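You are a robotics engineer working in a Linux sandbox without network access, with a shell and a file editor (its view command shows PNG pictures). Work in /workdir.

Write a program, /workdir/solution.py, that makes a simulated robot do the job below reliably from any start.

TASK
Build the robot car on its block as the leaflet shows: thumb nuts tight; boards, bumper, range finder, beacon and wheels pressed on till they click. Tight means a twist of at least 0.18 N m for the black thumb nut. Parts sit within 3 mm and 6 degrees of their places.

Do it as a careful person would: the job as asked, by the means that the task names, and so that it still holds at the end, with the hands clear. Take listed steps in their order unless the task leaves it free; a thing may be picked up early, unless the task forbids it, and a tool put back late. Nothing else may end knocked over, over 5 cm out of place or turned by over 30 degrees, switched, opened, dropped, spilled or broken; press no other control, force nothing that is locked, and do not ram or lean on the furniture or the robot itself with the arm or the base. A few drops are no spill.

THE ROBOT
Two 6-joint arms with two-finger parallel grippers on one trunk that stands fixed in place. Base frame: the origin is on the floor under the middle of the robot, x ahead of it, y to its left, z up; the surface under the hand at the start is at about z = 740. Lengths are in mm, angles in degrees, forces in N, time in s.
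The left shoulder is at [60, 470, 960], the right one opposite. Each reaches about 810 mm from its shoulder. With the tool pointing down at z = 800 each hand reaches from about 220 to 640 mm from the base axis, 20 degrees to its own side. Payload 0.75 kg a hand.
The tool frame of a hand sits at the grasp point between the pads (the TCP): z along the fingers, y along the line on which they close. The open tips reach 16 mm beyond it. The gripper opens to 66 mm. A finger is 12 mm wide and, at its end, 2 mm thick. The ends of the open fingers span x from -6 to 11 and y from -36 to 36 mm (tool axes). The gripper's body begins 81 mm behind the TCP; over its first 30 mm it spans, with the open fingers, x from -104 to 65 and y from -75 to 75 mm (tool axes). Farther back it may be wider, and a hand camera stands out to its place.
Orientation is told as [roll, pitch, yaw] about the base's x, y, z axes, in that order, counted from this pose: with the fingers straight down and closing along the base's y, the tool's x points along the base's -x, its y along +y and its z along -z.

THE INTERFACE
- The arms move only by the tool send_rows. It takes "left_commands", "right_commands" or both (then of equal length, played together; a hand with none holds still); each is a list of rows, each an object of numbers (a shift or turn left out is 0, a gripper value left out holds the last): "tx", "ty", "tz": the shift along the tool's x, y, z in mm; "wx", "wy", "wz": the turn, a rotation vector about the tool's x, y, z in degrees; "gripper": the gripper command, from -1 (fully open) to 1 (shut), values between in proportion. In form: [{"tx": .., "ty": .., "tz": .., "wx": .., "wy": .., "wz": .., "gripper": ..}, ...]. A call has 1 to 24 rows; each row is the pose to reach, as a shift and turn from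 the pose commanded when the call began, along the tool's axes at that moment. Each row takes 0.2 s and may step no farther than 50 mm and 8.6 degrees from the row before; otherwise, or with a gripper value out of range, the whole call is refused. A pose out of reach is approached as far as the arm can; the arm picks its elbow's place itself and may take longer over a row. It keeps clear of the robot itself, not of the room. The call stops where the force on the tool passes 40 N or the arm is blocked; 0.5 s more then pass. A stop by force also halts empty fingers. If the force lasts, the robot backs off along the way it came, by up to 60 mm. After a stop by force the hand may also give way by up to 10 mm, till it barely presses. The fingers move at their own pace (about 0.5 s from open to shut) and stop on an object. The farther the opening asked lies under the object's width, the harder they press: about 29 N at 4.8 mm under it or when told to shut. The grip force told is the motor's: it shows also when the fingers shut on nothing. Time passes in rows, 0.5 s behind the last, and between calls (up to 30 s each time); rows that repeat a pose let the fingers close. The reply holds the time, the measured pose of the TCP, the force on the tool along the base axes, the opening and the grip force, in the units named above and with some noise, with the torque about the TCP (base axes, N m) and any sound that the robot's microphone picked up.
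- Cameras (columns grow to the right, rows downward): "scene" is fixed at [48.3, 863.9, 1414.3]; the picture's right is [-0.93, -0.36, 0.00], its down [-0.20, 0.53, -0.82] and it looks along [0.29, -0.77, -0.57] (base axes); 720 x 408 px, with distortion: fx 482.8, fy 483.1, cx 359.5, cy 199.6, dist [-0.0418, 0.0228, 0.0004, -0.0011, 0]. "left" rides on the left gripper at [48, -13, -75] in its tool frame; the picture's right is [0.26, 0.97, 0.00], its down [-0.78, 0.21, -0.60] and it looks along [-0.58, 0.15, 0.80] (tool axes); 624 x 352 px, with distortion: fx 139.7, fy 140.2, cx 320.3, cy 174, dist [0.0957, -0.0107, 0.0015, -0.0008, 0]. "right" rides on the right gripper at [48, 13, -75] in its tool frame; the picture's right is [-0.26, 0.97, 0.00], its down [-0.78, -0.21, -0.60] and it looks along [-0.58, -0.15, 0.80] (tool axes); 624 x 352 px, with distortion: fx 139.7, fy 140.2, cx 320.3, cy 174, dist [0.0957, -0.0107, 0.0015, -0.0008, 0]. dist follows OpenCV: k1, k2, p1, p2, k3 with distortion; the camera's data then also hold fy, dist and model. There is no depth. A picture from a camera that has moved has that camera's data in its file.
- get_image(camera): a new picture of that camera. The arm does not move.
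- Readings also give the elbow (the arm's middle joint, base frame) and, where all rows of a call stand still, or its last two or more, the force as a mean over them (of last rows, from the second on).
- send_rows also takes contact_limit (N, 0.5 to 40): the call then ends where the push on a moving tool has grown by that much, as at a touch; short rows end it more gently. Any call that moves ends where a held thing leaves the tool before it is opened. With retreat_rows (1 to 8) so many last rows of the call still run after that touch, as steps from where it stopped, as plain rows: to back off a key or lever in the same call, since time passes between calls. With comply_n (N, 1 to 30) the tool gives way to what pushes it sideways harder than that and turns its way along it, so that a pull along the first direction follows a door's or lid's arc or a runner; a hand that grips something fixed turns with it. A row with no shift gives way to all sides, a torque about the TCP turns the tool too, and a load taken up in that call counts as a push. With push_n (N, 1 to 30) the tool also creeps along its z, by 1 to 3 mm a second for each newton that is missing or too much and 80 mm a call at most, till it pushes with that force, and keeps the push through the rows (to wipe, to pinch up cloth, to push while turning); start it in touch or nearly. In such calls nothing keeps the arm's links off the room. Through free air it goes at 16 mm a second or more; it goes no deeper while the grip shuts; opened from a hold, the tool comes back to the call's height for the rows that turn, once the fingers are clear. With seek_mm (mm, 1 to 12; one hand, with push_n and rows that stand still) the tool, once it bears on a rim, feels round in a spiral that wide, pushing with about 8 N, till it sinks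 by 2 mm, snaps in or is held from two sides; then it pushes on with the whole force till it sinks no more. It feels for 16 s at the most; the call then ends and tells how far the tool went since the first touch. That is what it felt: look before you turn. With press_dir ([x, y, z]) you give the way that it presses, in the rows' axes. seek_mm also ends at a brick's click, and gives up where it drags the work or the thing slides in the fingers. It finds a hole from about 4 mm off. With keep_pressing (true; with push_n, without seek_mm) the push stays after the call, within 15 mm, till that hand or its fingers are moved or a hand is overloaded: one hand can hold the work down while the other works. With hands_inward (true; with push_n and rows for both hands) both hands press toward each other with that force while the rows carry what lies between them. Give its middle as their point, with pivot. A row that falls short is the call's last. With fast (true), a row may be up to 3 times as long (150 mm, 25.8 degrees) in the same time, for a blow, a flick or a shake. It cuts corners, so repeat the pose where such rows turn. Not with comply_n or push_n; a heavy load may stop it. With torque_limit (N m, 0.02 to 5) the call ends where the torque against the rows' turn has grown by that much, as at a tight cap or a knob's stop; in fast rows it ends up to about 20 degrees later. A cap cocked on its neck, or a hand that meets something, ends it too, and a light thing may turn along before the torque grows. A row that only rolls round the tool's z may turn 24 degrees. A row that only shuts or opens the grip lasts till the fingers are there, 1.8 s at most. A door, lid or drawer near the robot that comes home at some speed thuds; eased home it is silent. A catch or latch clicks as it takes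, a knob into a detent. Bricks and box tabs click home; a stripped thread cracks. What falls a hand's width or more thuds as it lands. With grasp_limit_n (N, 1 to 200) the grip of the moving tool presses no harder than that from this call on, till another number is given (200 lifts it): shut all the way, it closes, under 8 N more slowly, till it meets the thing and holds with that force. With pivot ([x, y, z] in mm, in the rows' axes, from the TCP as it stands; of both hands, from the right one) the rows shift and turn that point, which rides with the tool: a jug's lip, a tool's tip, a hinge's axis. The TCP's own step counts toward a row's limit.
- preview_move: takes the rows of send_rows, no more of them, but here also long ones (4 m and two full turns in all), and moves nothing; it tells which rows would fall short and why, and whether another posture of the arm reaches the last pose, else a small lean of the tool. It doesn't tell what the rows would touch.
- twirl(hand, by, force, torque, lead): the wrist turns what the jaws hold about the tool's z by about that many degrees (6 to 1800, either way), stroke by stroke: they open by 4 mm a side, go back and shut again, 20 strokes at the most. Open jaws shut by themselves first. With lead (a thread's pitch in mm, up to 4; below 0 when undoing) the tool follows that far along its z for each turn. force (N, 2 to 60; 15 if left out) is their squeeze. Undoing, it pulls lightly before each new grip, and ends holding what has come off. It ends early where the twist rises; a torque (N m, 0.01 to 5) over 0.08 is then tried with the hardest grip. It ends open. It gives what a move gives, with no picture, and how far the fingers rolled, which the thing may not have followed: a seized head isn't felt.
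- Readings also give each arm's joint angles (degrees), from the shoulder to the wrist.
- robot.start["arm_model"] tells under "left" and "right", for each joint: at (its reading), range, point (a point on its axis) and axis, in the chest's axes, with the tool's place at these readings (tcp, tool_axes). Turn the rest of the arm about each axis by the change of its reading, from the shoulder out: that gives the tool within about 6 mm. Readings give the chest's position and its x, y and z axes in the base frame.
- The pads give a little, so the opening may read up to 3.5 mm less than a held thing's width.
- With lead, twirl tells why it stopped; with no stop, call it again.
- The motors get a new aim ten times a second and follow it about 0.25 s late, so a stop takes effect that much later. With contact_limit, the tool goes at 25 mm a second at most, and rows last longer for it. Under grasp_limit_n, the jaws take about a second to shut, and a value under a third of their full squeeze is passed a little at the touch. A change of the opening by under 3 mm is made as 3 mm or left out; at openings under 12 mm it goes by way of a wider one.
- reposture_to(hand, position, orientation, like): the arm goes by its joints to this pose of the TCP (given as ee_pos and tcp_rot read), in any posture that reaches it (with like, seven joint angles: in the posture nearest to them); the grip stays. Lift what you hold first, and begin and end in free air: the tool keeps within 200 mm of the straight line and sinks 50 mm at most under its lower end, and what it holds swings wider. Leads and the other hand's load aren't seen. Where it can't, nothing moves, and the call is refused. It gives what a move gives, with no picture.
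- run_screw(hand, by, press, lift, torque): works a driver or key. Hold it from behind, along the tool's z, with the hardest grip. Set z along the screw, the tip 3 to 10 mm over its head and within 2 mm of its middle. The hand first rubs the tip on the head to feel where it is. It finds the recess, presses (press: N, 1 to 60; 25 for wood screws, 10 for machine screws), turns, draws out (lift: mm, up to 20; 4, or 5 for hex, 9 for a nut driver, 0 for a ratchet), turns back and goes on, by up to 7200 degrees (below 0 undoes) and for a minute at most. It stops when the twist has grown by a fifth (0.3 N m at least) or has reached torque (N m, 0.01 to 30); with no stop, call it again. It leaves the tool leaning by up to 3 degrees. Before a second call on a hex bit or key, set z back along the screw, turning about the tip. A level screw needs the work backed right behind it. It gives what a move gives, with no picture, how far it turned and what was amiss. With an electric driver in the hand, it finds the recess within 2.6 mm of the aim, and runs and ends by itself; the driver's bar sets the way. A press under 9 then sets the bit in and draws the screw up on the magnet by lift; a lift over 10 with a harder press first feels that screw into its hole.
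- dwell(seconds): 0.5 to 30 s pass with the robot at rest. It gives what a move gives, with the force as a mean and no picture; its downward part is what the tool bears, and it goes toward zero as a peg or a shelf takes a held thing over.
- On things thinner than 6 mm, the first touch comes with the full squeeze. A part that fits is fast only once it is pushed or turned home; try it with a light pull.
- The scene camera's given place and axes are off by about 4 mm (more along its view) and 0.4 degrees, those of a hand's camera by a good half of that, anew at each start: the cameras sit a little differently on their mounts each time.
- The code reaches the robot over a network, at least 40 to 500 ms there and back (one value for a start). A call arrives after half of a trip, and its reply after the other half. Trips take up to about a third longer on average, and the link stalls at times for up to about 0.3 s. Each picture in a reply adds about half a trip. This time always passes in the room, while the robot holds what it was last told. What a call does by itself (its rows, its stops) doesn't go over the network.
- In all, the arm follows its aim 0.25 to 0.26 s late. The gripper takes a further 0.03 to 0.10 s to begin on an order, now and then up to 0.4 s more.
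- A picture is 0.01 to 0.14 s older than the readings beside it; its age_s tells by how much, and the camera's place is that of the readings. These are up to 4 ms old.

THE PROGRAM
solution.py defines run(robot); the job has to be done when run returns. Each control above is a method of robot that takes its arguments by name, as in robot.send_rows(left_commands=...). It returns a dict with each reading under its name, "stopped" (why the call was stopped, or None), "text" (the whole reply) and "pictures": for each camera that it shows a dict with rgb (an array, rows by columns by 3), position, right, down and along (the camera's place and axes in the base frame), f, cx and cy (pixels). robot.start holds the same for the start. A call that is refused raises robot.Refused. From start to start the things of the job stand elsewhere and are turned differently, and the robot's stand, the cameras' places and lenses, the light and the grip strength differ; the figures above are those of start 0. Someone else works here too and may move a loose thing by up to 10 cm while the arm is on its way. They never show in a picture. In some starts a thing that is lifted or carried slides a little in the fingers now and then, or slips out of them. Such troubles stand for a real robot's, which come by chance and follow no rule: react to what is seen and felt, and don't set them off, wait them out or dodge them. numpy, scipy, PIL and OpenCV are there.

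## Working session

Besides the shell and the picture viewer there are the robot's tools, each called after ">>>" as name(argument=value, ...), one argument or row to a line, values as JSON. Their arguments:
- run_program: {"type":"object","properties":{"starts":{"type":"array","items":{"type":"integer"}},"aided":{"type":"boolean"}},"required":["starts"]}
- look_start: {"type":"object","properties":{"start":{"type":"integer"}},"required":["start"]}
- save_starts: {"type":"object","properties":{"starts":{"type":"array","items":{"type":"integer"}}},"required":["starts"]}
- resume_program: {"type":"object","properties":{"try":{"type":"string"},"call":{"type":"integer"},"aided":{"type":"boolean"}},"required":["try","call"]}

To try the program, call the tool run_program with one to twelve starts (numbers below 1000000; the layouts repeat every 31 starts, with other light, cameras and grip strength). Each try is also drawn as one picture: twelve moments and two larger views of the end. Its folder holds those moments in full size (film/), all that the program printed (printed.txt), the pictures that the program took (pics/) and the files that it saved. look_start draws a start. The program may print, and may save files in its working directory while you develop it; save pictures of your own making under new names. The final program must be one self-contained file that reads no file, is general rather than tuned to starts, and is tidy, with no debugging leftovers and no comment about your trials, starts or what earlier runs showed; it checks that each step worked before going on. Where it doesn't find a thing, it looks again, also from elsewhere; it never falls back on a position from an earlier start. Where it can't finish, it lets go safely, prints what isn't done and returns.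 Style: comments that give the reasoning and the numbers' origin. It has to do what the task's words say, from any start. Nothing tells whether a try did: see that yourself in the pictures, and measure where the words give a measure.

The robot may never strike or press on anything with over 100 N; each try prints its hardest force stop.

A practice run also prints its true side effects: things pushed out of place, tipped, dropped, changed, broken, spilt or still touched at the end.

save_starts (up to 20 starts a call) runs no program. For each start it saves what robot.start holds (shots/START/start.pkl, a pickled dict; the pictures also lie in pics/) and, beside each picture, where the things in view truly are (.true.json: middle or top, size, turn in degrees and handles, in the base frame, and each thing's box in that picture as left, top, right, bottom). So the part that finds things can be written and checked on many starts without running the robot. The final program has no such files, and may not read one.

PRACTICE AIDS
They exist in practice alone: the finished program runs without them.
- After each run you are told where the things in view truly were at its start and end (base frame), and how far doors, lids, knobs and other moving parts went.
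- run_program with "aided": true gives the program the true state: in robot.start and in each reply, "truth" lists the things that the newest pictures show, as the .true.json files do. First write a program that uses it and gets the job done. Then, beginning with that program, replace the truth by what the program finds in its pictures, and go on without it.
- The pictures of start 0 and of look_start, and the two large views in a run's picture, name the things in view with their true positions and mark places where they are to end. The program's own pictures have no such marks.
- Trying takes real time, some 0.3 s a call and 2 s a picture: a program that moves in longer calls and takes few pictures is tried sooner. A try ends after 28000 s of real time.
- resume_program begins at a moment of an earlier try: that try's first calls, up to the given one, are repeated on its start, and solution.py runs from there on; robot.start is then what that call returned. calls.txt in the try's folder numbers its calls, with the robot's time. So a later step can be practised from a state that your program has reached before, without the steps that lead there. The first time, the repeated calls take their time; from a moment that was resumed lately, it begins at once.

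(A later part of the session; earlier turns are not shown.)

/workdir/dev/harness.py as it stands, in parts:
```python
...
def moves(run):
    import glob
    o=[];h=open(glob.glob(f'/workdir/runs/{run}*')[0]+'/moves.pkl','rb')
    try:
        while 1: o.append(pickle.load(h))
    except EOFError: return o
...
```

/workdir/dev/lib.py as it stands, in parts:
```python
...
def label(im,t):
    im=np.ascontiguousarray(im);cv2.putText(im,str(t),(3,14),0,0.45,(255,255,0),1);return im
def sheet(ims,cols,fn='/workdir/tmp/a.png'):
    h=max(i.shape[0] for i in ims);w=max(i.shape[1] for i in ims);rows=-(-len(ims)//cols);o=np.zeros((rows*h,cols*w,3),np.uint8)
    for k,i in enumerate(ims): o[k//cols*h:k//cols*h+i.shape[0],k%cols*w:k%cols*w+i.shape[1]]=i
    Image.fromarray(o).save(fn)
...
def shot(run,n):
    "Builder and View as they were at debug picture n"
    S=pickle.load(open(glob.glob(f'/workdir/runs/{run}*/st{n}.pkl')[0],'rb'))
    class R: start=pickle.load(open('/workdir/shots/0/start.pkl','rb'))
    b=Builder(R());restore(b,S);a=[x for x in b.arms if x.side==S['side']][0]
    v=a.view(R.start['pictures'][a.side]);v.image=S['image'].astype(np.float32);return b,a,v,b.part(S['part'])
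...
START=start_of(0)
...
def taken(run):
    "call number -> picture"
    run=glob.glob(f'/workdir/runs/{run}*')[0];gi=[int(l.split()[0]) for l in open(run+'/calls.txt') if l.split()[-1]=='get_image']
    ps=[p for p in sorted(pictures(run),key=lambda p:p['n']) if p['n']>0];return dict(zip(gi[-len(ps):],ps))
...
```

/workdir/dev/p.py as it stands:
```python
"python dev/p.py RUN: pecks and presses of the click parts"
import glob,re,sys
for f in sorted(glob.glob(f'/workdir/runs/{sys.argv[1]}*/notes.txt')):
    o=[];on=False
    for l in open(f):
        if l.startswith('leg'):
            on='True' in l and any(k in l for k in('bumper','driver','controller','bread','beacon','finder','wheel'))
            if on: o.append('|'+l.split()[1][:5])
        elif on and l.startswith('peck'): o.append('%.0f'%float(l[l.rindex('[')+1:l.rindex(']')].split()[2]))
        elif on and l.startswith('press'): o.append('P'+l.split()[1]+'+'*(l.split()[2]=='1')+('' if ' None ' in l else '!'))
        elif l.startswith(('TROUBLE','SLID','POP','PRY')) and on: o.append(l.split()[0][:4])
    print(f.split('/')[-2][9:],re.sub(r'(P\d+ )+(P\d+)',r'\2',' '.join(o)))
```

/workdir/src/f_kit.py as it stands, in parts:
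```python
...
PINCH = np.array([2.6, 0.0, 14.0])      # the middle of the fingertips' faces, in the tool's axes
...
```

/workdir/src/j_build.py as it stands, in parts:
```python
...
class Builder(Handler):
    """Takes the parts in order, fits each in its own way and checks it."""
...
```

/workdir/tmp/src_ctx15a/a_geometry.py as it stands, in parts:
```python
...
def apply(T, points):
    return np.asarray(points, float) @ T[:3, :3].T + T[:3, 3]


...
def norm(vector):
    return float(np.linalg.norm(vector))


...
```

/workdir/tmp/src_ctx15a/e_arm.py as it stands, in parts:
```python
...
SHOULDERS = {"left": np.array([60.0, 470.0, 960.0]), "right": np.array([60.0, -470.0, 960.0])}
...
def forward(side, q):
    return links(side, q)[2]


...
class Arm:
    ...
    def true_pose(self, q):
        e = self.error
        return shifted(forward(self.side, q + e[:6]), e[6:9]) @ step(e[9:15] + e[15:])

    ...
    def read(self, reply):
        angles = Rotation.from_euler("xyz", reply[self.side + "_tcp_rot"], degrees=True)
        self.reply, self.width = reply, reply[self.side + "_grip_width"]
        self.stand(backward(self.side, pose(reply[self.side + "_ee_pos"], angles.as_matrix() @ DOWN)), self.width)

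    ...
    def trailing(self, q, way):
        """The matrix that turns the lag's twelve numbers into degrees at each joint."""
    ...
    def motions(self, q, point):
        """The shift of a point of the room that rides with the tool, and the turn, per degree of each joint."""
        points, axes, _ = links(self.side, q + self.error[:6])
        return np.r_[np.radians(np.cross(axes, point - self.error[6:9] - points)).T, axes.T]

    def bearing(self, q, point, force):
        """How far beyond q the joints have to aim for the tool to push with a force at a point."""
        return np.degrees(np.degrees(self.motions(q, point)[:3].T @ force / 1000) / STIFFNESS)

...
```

```bash
cd /workdir && grep -n -B22 -A8 "^POP" runs/072_start75/notes.txt | cut -c1-170; grep -E "^####|heard" runs/072_start75/log.txt | grep -B4 "heard.*pop" | cut -c1-150
```

```text
596-  #1016 see 0.52/208 deck 0.55 tool [-0.1 -0.2 -0.1 0.0 -0.0 -0.0] part [-0.0 0.0 0.1 0.0 0.2 -0.0]
597-peck [0 0 0] [1.24 0.16 1.11]
598-press 9 0 None [-5.8, -7.3, 11.1] [0.29, -0.33, 0.04] [-0.   0.1 -0.1  0.   0.2  0.3]
599-press 13 0 None [6.8, 7.4, 18.4] [-0.38, 0.07, -0.04] [ 0.   0.   0.1  0.  -0.  -0.1]
600-press 17 1 None [6.8, 9.3, 24.0] [-0.23, 0.16, 0.02] [ 0.   0.1  0.2  0.  -0.1 -0.1]
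601-  #1024 see 0.61/144 deck 0.65 tool [0.1 -0.0 0.0 0.0 -0.0 -0.0] part [-0.2 -0.2 0.0 0.0 -0.0 -0.2]
602-car 0.59
603-== checkpoint 1024 range finder
604-spokes [0.3  0.54]
605-leg left wheel left 7.74 True lean [18, 42] [ 0.   0.  29.5] slant 0 
606-there? left wheel 0.88 else 0.86 0.10 0.15
607-  #1034 see 0.81/92 left  0.32 tool [-0.1 -0.3 -0.7 0.2 -0.1 0.1] part [0.5 -0.4 0.0 -0.0 0.0 0.0]
608-  #1036 see 0.77/114 left  0.27 tool [-0.1 0.2 -0.1 -0.0 -0.0 0.0] part [0.1 0.2 -0.0 -0.0 -0.0 -0.1]
609-gripping left wheel [ 0.59 -0.28  0.43]
610-width 25.80 25.40
611-  #1043 see 0.67/114 left  0.27 tool [-0.0 0.1 -0.1 -0.0 -0.0 0.0] part [0.5 0.2 0.5 -0.3 -0.6 -0.2]
612-  #1045 see 0.68/111 contr 0.33 tool [-0.3 0.2 0.2 0.0 -0.1 0.0] part [0.1 -0.0 0.1 -0.1 -0.1 -0.0]
613-  #1047 see 0.70/112 contr 0.30 tool [0.1 -0.1 -0.4 0.1 -0.0 0.1] part [-0.1 -0.0 0.0 -0.0 0.1 -0.0]
614-peck [0 0 0] [0.93 0.23 1.42]
615-press 9 0 None [-3.1, 14.8, -7.4] [0.32, -0.1, -0.02] [-0.  -0.1  0.2  0.1 -0.6  0.3]
616-press 13 0 None [14.6, -5.7, -5.4] [0.7, 0.27, 0.39] [-0.  -0.3  0.3 -0.2 -0.9  0.5]
617-press 17 1 None [14.4, -3.0, -1.8] [0.82, 0.5, 0.3] [-0.1 -0.7  0.3 -0.2 -1.3  1. ]
618:POP left wheel
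619-  #1055 see 0.02/218 deck 0.55 tool [-0.4 -0.4 -0.6 0.1 0.0 -0.0] part [-0.1 -0.2 0.1 0.1 -0.0 0.2]
620-car 0.45
621-chassis? [0.46 0.46 0.46] [-0.25 -0.36 -0.31 -0.43  0.52 -0.48] 
622-examine left wheel 0.74 0.45 0.00 [581.  80. 753.] [ 0. -1.  0.]
623-examine left wheel 0.70 0.45 0.00 [581.  80. 753.] [-0.  1.  0.]
624-examine left wheel 0.74 0.46 0.00 [581.  80. 753.] [0. 1. 0.]
625-examine left wheel 0.73 0.45 0.05 [581.  80. 753.] [ 0. -1.  0.]
626-examine left wheel 0.70 0.45 0.05 [581.  80. 753.] [-0.  1.  0.]
heard: snap
#### 1052 send_rows {'left_commands': 8} 
#### 1053 send_rows {'left_commands': 1} 
#### 1054 send_rows {'left_commands': 10} 
heard: pop
```

```bash
cd /workdir && cat > tmp/q.py <<'E'
exec(open('/workdir/dev/lib.py').read())
np.set_printoptions(precision=1,suppress=True,linewidth=200)
run='072_start75'
b,a,v,p=shot(run,1047)
seat=b.seat(p);print(seat[:3,3])
for m in moves(run):
    if 1048<=m['n']<=1054:
        T=a.true_pose(m['q']);print(m['n'],'pinch',apply(T,PINCH)-seat[:3,3],'y',T[:3,1].round(2),'q',m['q'],'aim-q',m['aims'][-1]-m['q'],'F',m['F'],m['stopped'])
        if m['n']>=1052:
            print('   aims',[ (apply(a.true_pose(q-a.trailing(q,np.zeros(6))@m['lag']),PINCH)-seat[:3,3]).round(1).tolist() for q in m['aims']])
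T=taken(run)
sheet([label(T[k]['rgb'],k) for k in (1047,1055)],2)
E
python tmp/q.py; awk '/^#### 1051 /,/^#### 1055 /' runs/072_start75/log.txt | grep -E "####|left_grip_w|heard|time" | tr '\n' ' ' | sed 's/####/\n/g' | cut -c1-160
```

```text
[581.3  26.9 794.8]
1048 pinch [-11.3   1.   26.3] y [-0.  1.  0.] q [-50.8  66.2  32.1  40.   59.5 -62.1] aim-q [-0.5  0.5 -2.9  0.1  0.9  0.4] F [-12.8, 15.0, 1.0] None
1049 pinch [-10.7  -0.9  27.5] y [0. 1. 0.] q [-50.8  66.1  32.2  40.1  58.9 -61.8] aim-q [-4.1 -2.7 -1.6 -0.7 -1.2 -0.8] F [-3.1, 14.8, -7.4] None
1050 pinch [-10.7  -2.3  29.1] y [ 0.  1. -0.] q [-50.8  65.9  32.3  39.8  58.6 -61.7] aim-q [-5.8 -2.5 -1.9 -0.7 -1.6 -1.2] F [14.6, -5.7, -5.4] None
1051 pinch [-10.7  -5.2  33.5] y [ 0.  1. -0.] q [-50.9  65.5  32.4  39.9  58.2 -61.2] aim-q [-7.4 -2.3 -2.1 -1.1 -1.9 -1.9] F [14.4, -3.0, -1.8] None
1052 pinch [-10.2  -1.3  31. ] y [0. 1. 0.] q [-50.8  65.2  33.5  40.6  58.  -61.2] aim-q [-1.9 -1.3 -1.8 -0.8 -0.5 -0.2] F [-10.4, -1.5, 1.9] None
   aims [[-65.0, -75.1, 51.8], [-57.8, -67.0, 49.2], [-50.8, -58.7, 46.6], [-43.9, -50.3, 44.0], [-37.2, -41.8, 41.4], [-30.7, -33.2, 38.9], [-24.3, -24.5, 36.3], [-24.3, -24.5, 36.3]]
1053 pinch [-5.6  8.2 27.8] y [0. 1. 0.] q [-50.1  65.5  33.3  40.6  58.8 -59.5] aim-q [-2.6 -1.6 -1.6 -0.8 -1.4 -1.8] F [-4.6, -6.6, 2.1] None
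   aims [[-24.3, -24.5, 36.3]]
1054 pinch [13.9 88.7 43.4] y [-0.1  1.   0.1] q [-45.   57.4  46.1  44.   60.4 -61.2] aim-q [-7.6 -4.  -0.2 -1.1 -2.4 -2.6] F [20.0, -19.8, -6.0] None
   aims [[-7.4, 6.0, 38.2], [-9.9, 6.0, 40.9], [-13.8, 6.0, 45.1], [-17.9, 6.0, 49.5], [-22.3, 6.0, 54.3], [-26.8, 6.0, 59.2], [-31.7, 6.0, 64.4], [-34.9, 5.9, 68.1], [-36.9, 6.8, 69.7], [-36.9, 6.8, 69.7]]

 1051 send_rows {'left_commands': 6}   time: 2387.8 left_grip_width: 25.8 heard: snap 
 1052 send_rows {'left_commands': 8}   time: 2390.6 left_grip_width: 25.5 
 1053 send_rows {'left_commands': 1}   time: 2391.8 left_grip_width: 31.6 
 1054 send_rows {'left_commands': 10}   time: 2394.5 left_grip_width: 30.5 heard: pop 
 1055 get_image {'camera': 'left'}  
```

View /workdir/tmp/a.png

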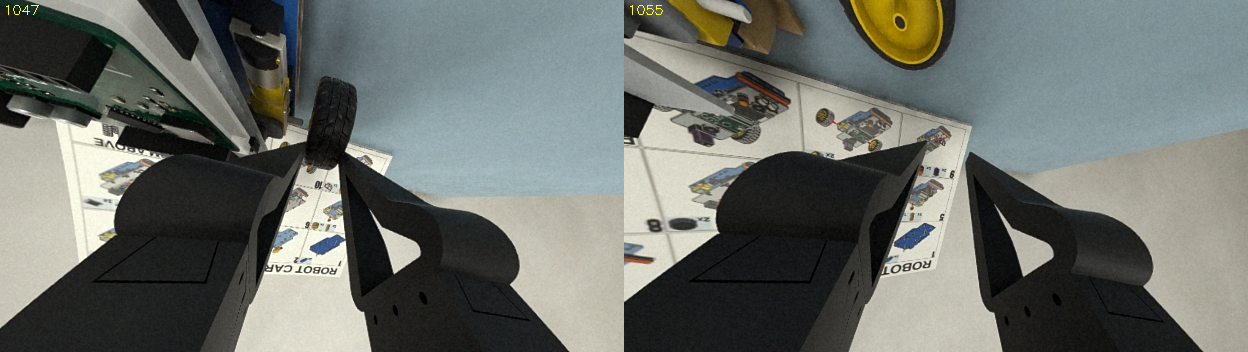

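```bash
cd /workdir && awk '/^#### 1050 /,/^#### 1055 /' runs/072_start75/log.txt | grep -v -E "^(right_|chest|left_elbow|left_tcp|left_wrist|left_grip_f|right joints)" | cut -c1-260; cat runs/07*/log.txt runs/06*/log.txt | grep -v -E "^(right_|left_|chest|####| time|time|right joints|left joints|heard)" | sed -E 's/-?[0-9.]+/N/g' | cut -c1-200 | sort | uniq -c | sort -rn | head -20
```

```text
#### 1050 send_rows {'left_commands': 6} 
 time: 2385.8
left_ee_pos: [573.9, 12.4, 841.1]
left_contact_force: [14.6, -5.7, -5.4]
left_grip_width: 25.8
left_joint angles: [50.8, 65.9, 0.0, 32.3, -39.7, 58.7, 61.6]
left joints allow a turn about the tool's z of: [230.0, -110.0]
#### 1051 send_rows {'left_commands': 6} 
 time: 2387.8
left_ee_pos: [573.8, 9.6, 845.4]
left_contact_force: [14.4, -3.0, -1.8]
left_grip_width: 25.8
left_joint angles: [50.9, 65.5, 0.0, 32.5, -39.9, 58.2, 61.1]
left joints allow a turn about the tool's z of: [230.0, -110.0]
heard: snap
#### 1052 send_rows {'left_commands': 8} 
 time: 2390.6
left_ee_pos: [574.3, 13.2, 843.0]
left_contact_force: [-10.4, -1.5, 1.9]
left_grip_width: 25.5
left_joint angles: [50.8, 65.3, 0.0, 33.3, -40.5, 58.2, 61.1]
left joints allow a turn about the tool's z of: [230.0, -110.0]
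#### 1053 send_rows {'left_commands': 1} 
 time: 2391.8
left_ee_pos: [579.1, 22.3, 840.0]
left_contact_force: [-4.6, -6.6, 2.1]
left_mean force: [-5.9, -5.75, 1.8]
left_grip_width: 31.6
left_joint angles: [50.1, 65.5, 0.0, 33.4, -40.5, 58.8, 59.5]
left joints allow a turn about the tool's z of: [230.0, -110.0]
#### 1054 send_rows {'left_commands': 10} 
 time: 2394.5
left_ee_pos: [600.1, 100.5, 856.5]
left_contact_force: [20.0, -19.8, -6.0]
left_grip_width: 30.5
left_joint angles: [45.0, 57.5, 0.0, 45.9, -43.9, 60.5, 61.0]
left joints allow a turn about the tool's z of: [230.0, -110.0]
heard: pop
#### 1055 get_image {'camera': 'left'} 
  12312  taken
   3732 stops so far: N, the hardest at N N
    528 stops so far: N
     17 stopped in row N (right hand): the torque grew by the amount asked; the commanded pose is now the measured one
     15 left hand out of reach, approached as far as the arm can: row N (row N: the arm would meet the robot's body; short by N mm and N degrees)
     14 stopped in row N (left hand): the held thing left the tool; the commanded pose is now the measured one
     13 stopped in row N (left hand): the torque grew by the amount asked; the commanded pose is now the measured one
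     12 stopped in row N (right hand): the held thing left the tool; the commanded pose is now the measured one
     12 stopped in row N (left hand): the arm was blocked; the commanded pose is now the measured one
      8 stopped in row N (right hand): the arm was blocked; the commanded pose is now the measured one
      8 right hand out of reach, approached as far as the arm can: row N (row N: the arm would meet the robot's body; short by N mm and N degrees)
      7 stopped in row N (right hand): the force on the tool passed its limit at N N (the readings are from after the stop); the commanded pose is now the measured one
      7 stopped in row N (left hand): the force on the tool passed its limit at N N (the readings are from after the stop); the commanded pose is now the measured one
      1 stopped in row N (left hand): the arm was blocked (hand on something outside); the commanded pose is now the measured one
      1 left hand out of reach, approached as far as the arm can: row N (row N: the arm is stretched; short by N mm and N degrees)
      1 left hand out of reach, approached as far as the arm can: row N (row N: joint N at its end (N is at the shoulder); short by N mm and N degrees)
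```

```bash
cd /workdir && cat > tmp/q.py <<'E'
exec(open('/workdir/dev/lib.py').read())
np.set_printoptions(precision=1,suppress=True,linewidth=200)
b=Builder(START);a=b.arms[0]
for m in moves('072_start75'):
    if 1054<=m['n']<=1075 and m['side']=='left': print(m['n'],m['q'],m['aims'][-1]-m['q'],m['F'],str(m['stopped'])[:70])
print()
for d in sorted(glob.glob('/workdir/runs/07*')):
    run=d.split('/')[-1];M=moves(run);o=[]
    for side in ('left','right'):
        ms=[m for m in M if m['side']==side]
        for k,m in enumerate(ms):
            e=m['aims'][-1]-m['q'];dist=norm(forward(side,m['aims'][-1])[:3,3]-forward(side,m['q'])[:3,3])
            if dist>52 and not m['stopped']: o.append(f"{m['n']}:{dist:.0f}")
    print(run,' '.join(o))
E
python tmp/q.py
```

```text
1054 [-45.   57.4  46.1  44.   60.4 -61.2] [-7.6 -4.  -0.2 -1.1 -2.4 -2.6] [20.0, -19.8, -6.0] None
1056 [ -29.    60.4   18.7    5.    79.8 -111.7] [ -6.3  -9.   13.1  -4.1 -10.4  -0.6] [-3.2, 2.0, -1.9] None
1059 [ -25.7   60.5   14.7    5.3   83.1 -110.4] [-21.9  -6.7  13.    1.3 -10.8 105.4] [-5.7, 2.8, 1.2] out of reach
1062 [-41.8  49.2  40.9   4.3  81.1 120.7] [-0.3 -2.  -0.8  0.   0.2 -0. ] [21.3, -19.5, 1.2] None
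1065 [ -31.5   60.6   45.1    0.2   50.  -125.8] [ 0.1 -0.2 -0.9 -0.1  0.4  0.1] [4.0, -2.5, 2.7] None
1067 [-39.8  54.7  56.    5.5  30.3 -47. ] [-0.2 -2.6  0.1  0.2 -0.3  0.3] [19.4, -15.2, -6.2] None
1069 [-45.1  58.7  49.2   7.1  53.3  37.5] [-0.1 -0.2 -1.6  0.   0.3  0.1] [-15.1, 14.7, 2.9] None
1071 [-36.7  59.9  43.9   4.1  71.5 137. ] [ 0.2 -0.6 -0.7 -0.1  0.4  0.3] [-9.5, 5.7, 1.8] None
1074 [ -3.4 -22.7 124.6   3.6  79.4  -0.8] [ 0.2 -0.6 -0.2 -0.1  0.1 -0.3] [8.2, -1.0, 2.5] None

070_start48 1026:61 1027:79 1028:97 1326:66 1327:82
070_start49 985:66 986:84 1064:64 1065:84 1066:103
070_start63 844:68 845:81 873:63 874:81 875:99
070_start64 887:62 888:74 915:73 916:93
070_start65 846:70 847:89 882:63 883:82 890:63 891:81 892:96
070_start67 817:64 818:77 819:96 825:59 851:65 852:85
071_start69 781:54 860:57 1124:65 1151:59 1152:77 1153:96
071_start70 
071_start71 974:63 975:81 989:59 990:78 991:97 1018:65 1019:82
071_start72 937:71 938:91 963:62 964:76
071_start73 838:64 839:85 840:105 871:60 872:79 873:98
071_start74 
072_start74 227:53 244:52 254:54 996:68 997:83 1023:63 1024:77
072_start75 1049:70 1050:89 1051:108 1054:106 1056:92 1121:64 1122:85 1123:106 1148:63 1149:81 1163:57 1164:75 1165:95
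072_start76 1112:63 1113:77 1140:68 1141:87
072_start77 181:54 962:59 963:73 964:91 993:64 994:86 995:107
072_start78 833:60 834:78 835:97 861:68 862:87 863:107
072_start79 971:57 972:76 973:96 999:69 1000:87
```

```bash
cd /workdir && cat > tmp/q.py <<'E'
exec(open('/workdir/dev/lib.py').read())
np.set_printoptions(precision=1,suppress=True,linewidth=200)
for d in sorted(glob.glob('/workdir/runs/07[02]*')):
    run=d.split('/')[-1];M=moves(run)
    for side in ('left','right'):
        ms=[m for m in M if m['side']==side];o=[];prev=False
        for k,m in enumerate(ms):
            e=m['aims'][-1]-m['q'];T=forward(side,m['q']);r=T[:3,3]-SHOULDERS[side];tq=np.cross(r/1000,m['F'])[2]+m['M'][2]
            big=abs(e[0])>3 and not m['stopped'] and 'wheel' in str(m['held'])
            if big or prev: o.append(f"{e[0]:.1f}/{tq:.1f}"+('' if big else ' |'))
            prev=big
        if o: print(run,side[0],' '.join(o))
E
python tmp/q.py; grep -h -A5 "^peck" runs/07[012]*/notes.txt | head -0; python dev/p.py 072 | grep -i wheel | cut -c1-200
```

```text
070_start48 l -3.7/5.1 -5.5/7.4 -7.2/8.6 -1.6/2.2 |
070_start48 r 4.0/-6.5 5.5/-4.4 1.7/0.1 |
070_start49 l -4.0/3.7 -5.7/6.9 -1.7/1.2 |
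070_start49 r 3.9/-3.1 5.6/-4.2 7.2/-9.0 1.8/-2.2 |
070_start63 l -4.0/5.0 -5.3/7.4 -1.8/5.6 |
070_start63 r 3.8/-3.9 5.6/-5.8 7.2/-8.8 1.8/-2.9 |
070_start64 l -4.1/4.2 -5.4/4.9 -1.9/1.4 |
070_start64 r 4.2/-4.4 6.1/-3.9 1.9/-0.8 |
070_start65 l -3.9/4.9 -5.6/5.2 -1.6/1.1 |
070_start65 r 4.1/-5.0 5.9/-7.8 7.8/0.0 | 4.1/-4.0 5.9/-7.7 7.2/-8.2 1.8/-1.1 |
070_start67 l -4.0/4.9 -5.4/6.5 -7.1/8.7 -0.1/0.9 | -3.7/4.5 -1.8/2.2 |
070_start67 r 4.0/-1.9 5.6/-3.2 1.9/-4.4 |
072_start74 l -4.0/5.1 -5.4/6.8 -1.8/-0.2 |
072_start74 r 4.0/-3.3 5.3/-6.5 1.8/-2.3 |
072_start75 l -4.1/6.2 -5.8/4.1 -7.4/5.4 -1.9/-5.8 | -3.9/5.7 -5.7/4.6 -7.4/4.9 -1.8/2.4 |
072_start75 r 3.9/-3.4 5.5/-7.1 7.4/1.7 | 3.6/-2.8 5.3/-6.8 7.0/-8.0 1.6/-3.2 |
072_start76 l -4.2/5.5 -5.5/6.0 -1.9/2.2 |
072_start76 r 4.2/-7.5 6.0/-5.2 1.9/-2.8 |
072_start77 l -3.9/4.6 -5.3/6.4 -6.9/8.7 -1.9/1.7 |
072_start77 r 4.1/-3.4 5.9/-5.7 7.5/-7.1 1.9/-1.7 |
072_start78 l -3.7/4.4 -5.5/7.3 -7.2/8.9 -1.7/2.6 |
072_start78 r 4.0/-5.2 5.7/-5.3 7.4/-7.5 1.8/-2.0 |
072_start79 l -3.8/5.6 -5.6/7.0 -7.3/8.8 -1.8/2.6 |
072_start79 r 4.0/-3.2 5.5/-5.8 1.9/-3.2 |
```

```bash
cd /workdir && cat > tmp/q.py <<'E'
exec(open('/workdir/dev/lib.py').read())
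np.set_printoptions(precision=1,suppress=True,linewidth=200)
b=Builder(START)
for d in sorted(glob.glob('/workdir/runs/07*')):
    run=d.split('/')[-1];M=moves(run)
    for side in ('left','right'):
        ms=[m for m in M if m['side']==side];a=[x for x in b.arms if x.side==side][0]
        for k,m in enumerate(ms):
            P_=lambda q:forward(side,q)[:3,3]
            pre=norm(P_(m['aims'][-1])-P_(m['q0']))
            if 'wheel' in str(m['held']) and 96<pre<135 and len(m['aims'])<9 and norm(P_(m['a0'])-P_(m['q0']))>60:
                q=ms[k-2]['q0'];c=apply(forward(side,q),PINCH);nw=a.bearing(q,c,Y)
                print(run[4:],side[0],m['n'],f"pre {pre:.0f} post {norm(P_(m['aims'][-1])-P_(m['q'])):.0f} lin17 {17*norm(a.motions(q,c)[:3]@nw):.0f}",(m['aims'][-1]-m['q0']),str(m['stopped'])[:60])
E
python tmp/q.py; grep -h -B3 -A1 "^press.*blocked" runs/07*/notes.txt | cut -c1-120
```

```text
start48 l 1028 pre 100 post 97 lin17 93 [-7.3 -2.8 -1.4 -1.  -2.5 -1.7] None
start49 r 1066 pre 105 post 103 lin17 92 [ 7.4 -2.7 -1.8  1.5 -2.3  0.7] None
start63 r 875 pre 102 post 99 lin17 93 [ 7.3 -2.8 -1.6  1.6 -2.2  2.1] None
start65 r 885 pre 103 post 102 lin17 88 [ 7.7 -2.9 -1.2  1.9 -2.6  0.2] stopped in row 6 (right hand): the arm was blocked; the comm
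start65 r 892 pre 102 post 96 lin17 88 [ 7.6 -2.7 -1.5  1.4 -2.8  0.8] None
start67 l 819 pre 97 post 96 lin17 88 [-7.2 -3.  -1.  -1.7 -2.4 -0.4] None
start69 r 1153 pre 97 post 96 lin17 93 [ 7.  -2.6 -1.4  1.6 -2.1  2.1] None
start71 l 977 pre 102 post 102 lin17 87 [-7.5 -2.5 -1.9 -1.9 -2.2 -0.3] stopped in row 6 (left hand): the arm was blocked; the comma
start71 l 991 pre 98 post 97 lin17 88 [-7.3 -2.5 -1.6 -1.7 -2.4 -0.7] None
start73 l 840 pre 106 post 105 lin17 94 [-7.4 -2.1 -2.7 -1.3 -1.8  0.2] None
start73 l 842 pre 127 post 128 lin17 94 [-9.2 -2.2 -2.7 -1.4 -2.6  0.2] stopped in row 3 (left hand): the arm was blocked; the comma
start73 r 873 pre 99 post 98 lin17 92 [ 7.1 -2.6 -2.   1.5 -1.7  2. ] None
start73 r 875 pre 119 post 118 lin17 92 [ 8.8 -2.6 -2.3  1.9 -2.2  2.5] stopped in row 4 (right hand): the arm was blocked; the comm
start75 l 1051 pre 111 post 108 lin17 97 [-7.6 -2.7 -2.1 -1.1 -2.4 -1.4] None
start75 l 1123 pre 108 post 106 lin17 98 [-7.4 -2.9 -0.9 -0.4 -2.9 -2.2] None
start75 r 1151 pre 101 post 101 lin17 92 [ 7.3 -3.2 -1.1  1.3 -2.5  2.4] stopped in row 6 (right hand): the arm was blocked; the comm
start75 r 1165 pre 96 post 95 lin17 92 [ 7.  -2.7 -1.   1.4 -2.6  2.7] None
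start77 r 995 pre 108 post 107 lin17 96 [ 7.6 -2.7 -1.1  0.8 -2.6  1.9] None
start78 l 835 pre 99 post 97 lin17 87 [-7.3 -2.7 -1.8 -1.6 -2.3 -0.3] None
start78 r 863 pre 109 post 107 lin17 96 [ 7.5 -2.9 -1.4  1.2 -2.4  1.2] None
start79 l 973 pre 97 post 96 lin17 88 [-7.4 -2.6 -0.9 -1.6 -2.6 -0.8] None
peck [-1.02 -0.59  0.  ] [ 1.09 -2.69  7.18]
press 9 0 None [-2.5, -11.0, -5.4] [-0.21, 0.13, -0.17] [-0.1  0.1 -0.2  0.  -0.2 -0.1]
press 13 0 None [-1.0, -15.2, -4.5] [-0.52, 0.47, -0.29] [-0.1  0.  -0.2  0.1 -0.3 -0.1]
press 17 0 stopped in row 6 (right hand): the arm was blocked; the comm [4.4, 3.0, -1.0] [0.06, 0.06, -0.05] [-0.2  0.  
  #886 see 0.51/98 contr 0.32 tool [0.2 -0.2 -0.3 0.0 0.0 -0.0] part [-1.6 -0.4 -0.2 -0.4 2.3 -0.0]
--
peck [0 0 0] [0.41 0.5  0.75]
press 9 0 None [13.1, -1.8, -5.7] [0.76, 0.27, 0.18] [ 0.  -0.1  0.1 -0.1 -0.4  0.3]
press 13 0 None [6.9, 7.4, -5.2] [0.79, 0.32, 0.24] [-0.  -0.1 -0.  -0.1 -0.5  0.3]
press 17 0 stopped in row 6 (left hand): the arm was blocked; the comma [-12.3, 9.6, -3.1] [-0.09, -0.17, -0.08] [ 0.  -
  #978 see 0.61/96 contr 0.39 tool [-0.2 -0.1 -0.0 -0.1 -0.0 0.1] part [-0.3 0.5 -0.1 0.1 0.3 -0.5]
--
press 9 0 None [19.7, -9.5, -4.3] [0.54, 0.45, 0.33] [-0.2 -0.3  0.5  0.1 -1.1  0.5]
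press 13 0 None [8.3, 4.8, -4.5] [0.88, 0.31, 0.5] [-0.1 -0.4  0.7 -0.  -1.3  0.5]
press 17 0 None [-7.4, 25.2, -4.7] [0.49, 0.03, 0.36] [-0.1 -0.5  0.5 -0.3 -1.2  0.6]
press 21 1 stopped in row 3 (left hand): the arm was blocked; the comma [-9.7, 10.3, -2.2] [-0.24, -0.21, -0.02] [-0.1  
  #845 see 0.29/105 deck 0.53 tool [0.3 0.1 0.1 0.0 0.0 -0.0] part [0.3 -0.3 -0.2 -0.2 0.0 -0.3]
--
press 9 0 None [9.7, -3.3, -6.8] [-0.25, 0.0, -0.04] [ 0.4 -0.1  0.1 -0.2 -0.7  0.1]
press 13 0 None [9.2, -3.3, -6.1] [-0.94, 0.22, -0.12] [ 0.3 -0.1  0.1  0.2 -0.9 -0.4]
press 17 0 None [8.2, -10.1, -5.8] [-1.06, 0.17, -0.09] [ 0.3 -0.2  0.2  0.3 -1.1 -0.7]
press 21 1 stopped in row 4 (right hand): the arm was blocked; the comm [-2.0, -1.0, -3.0] [0.35, -0.2, 0.08] [ 0.3 -0.4
  #878 see 0.74/93 contr 0.43 tool [-0.4 -0.6 0.3 0.1 -0.0 0.1] part [1.3 0.2 0.4 -0.2 0.0 0.7]
--
peck [0 0 0] [ 1.05 -0.07  1.88]
press 9 0 None [16.4, 4.4, -5.7] [-0.62, 0.45, -0.06] [-0.1 -0.1 -0.1  0.6 -0.3 -0.7]
press 13 0 None [-4.9, -16.6, -6.5] [-0.74, 0.04, 0.04] [-0.  -0.1 -0.2  0.6 -0.4 -0.8]
press 17 0 stopped in row 6 (right hand): the arm was blocked; the comm [7.9, 8.2, -4.7] [-0.03, -0.21, 0.05] [-0.2 -0.1
  #1152 see 0.69/117 contr 0.13 tool [0.4 -0.5 0.5 0.0 -0.0 -0.0] part [-0.5 -0.7 -0.3 -1.3 0.6 0.9]
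```

```bash
cd /workdir; grep -h "TROUBLE.*wheel" runs/06[5-9]*/notes.txt | sort | uniq -c; awk '/^#### 840 /,/^#### 846 /' runs/071_start73/log.txt | grep -E "####|left_ee|heard|time|stopped|left_grip_w" | tr '\n' ' ' | sed 's/####/\n/g' | sed -E "s/\{'hand.*\} //" | cut -c1-220
```

```text
      1 TROUBLE in withdrawing the right wheel doesn't show where it should be in the jaws
      3 TROUBLE the left wheel doesn't show where it should be in the jaws
      3 TROUBLE the left wheel fell out of the jaws
      2 TROUBLE the left wheel is caught
      2 TROUBLE the right wheel doesn't show where it should be in the jaws
      1 TROUBLE the right wheel fell out of the jaws

 840 send_rows {'left_commands': 6}   time: 1743.2 left_ee_pos: [571.6, 35.6, 824.4] left_grip_width: 26.3 
 841 send_rows {'left_commands': 6}   time: 1744.2 left_ee_pos: [571.7, 34.6, 823.0] left_grip_width: 26.0 heard: snap stopped in row 3 (left hand): the arm was blocked; the commanded pose is now the measured one 
 842 reposture_to   time: 1745.0 left_ee_pos: [571.5, 34.9, 822.7] left_grip_width: 26.0 
 843 send_rows {'left_commands': 1}   time: 1746.0 left_ee_pos: [571.5, 34.8, 822.9] left_grip_width: 30.9 
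 844 send_rows {'left_commands': 10}   time: 1748.6 left_ee_pos: [546.8, 39.8, 857.3] left_grip_width: 30.9 
 845 get_image {'camera': 'left'}  
 846 send_rows {'left_commands': 24}  
```

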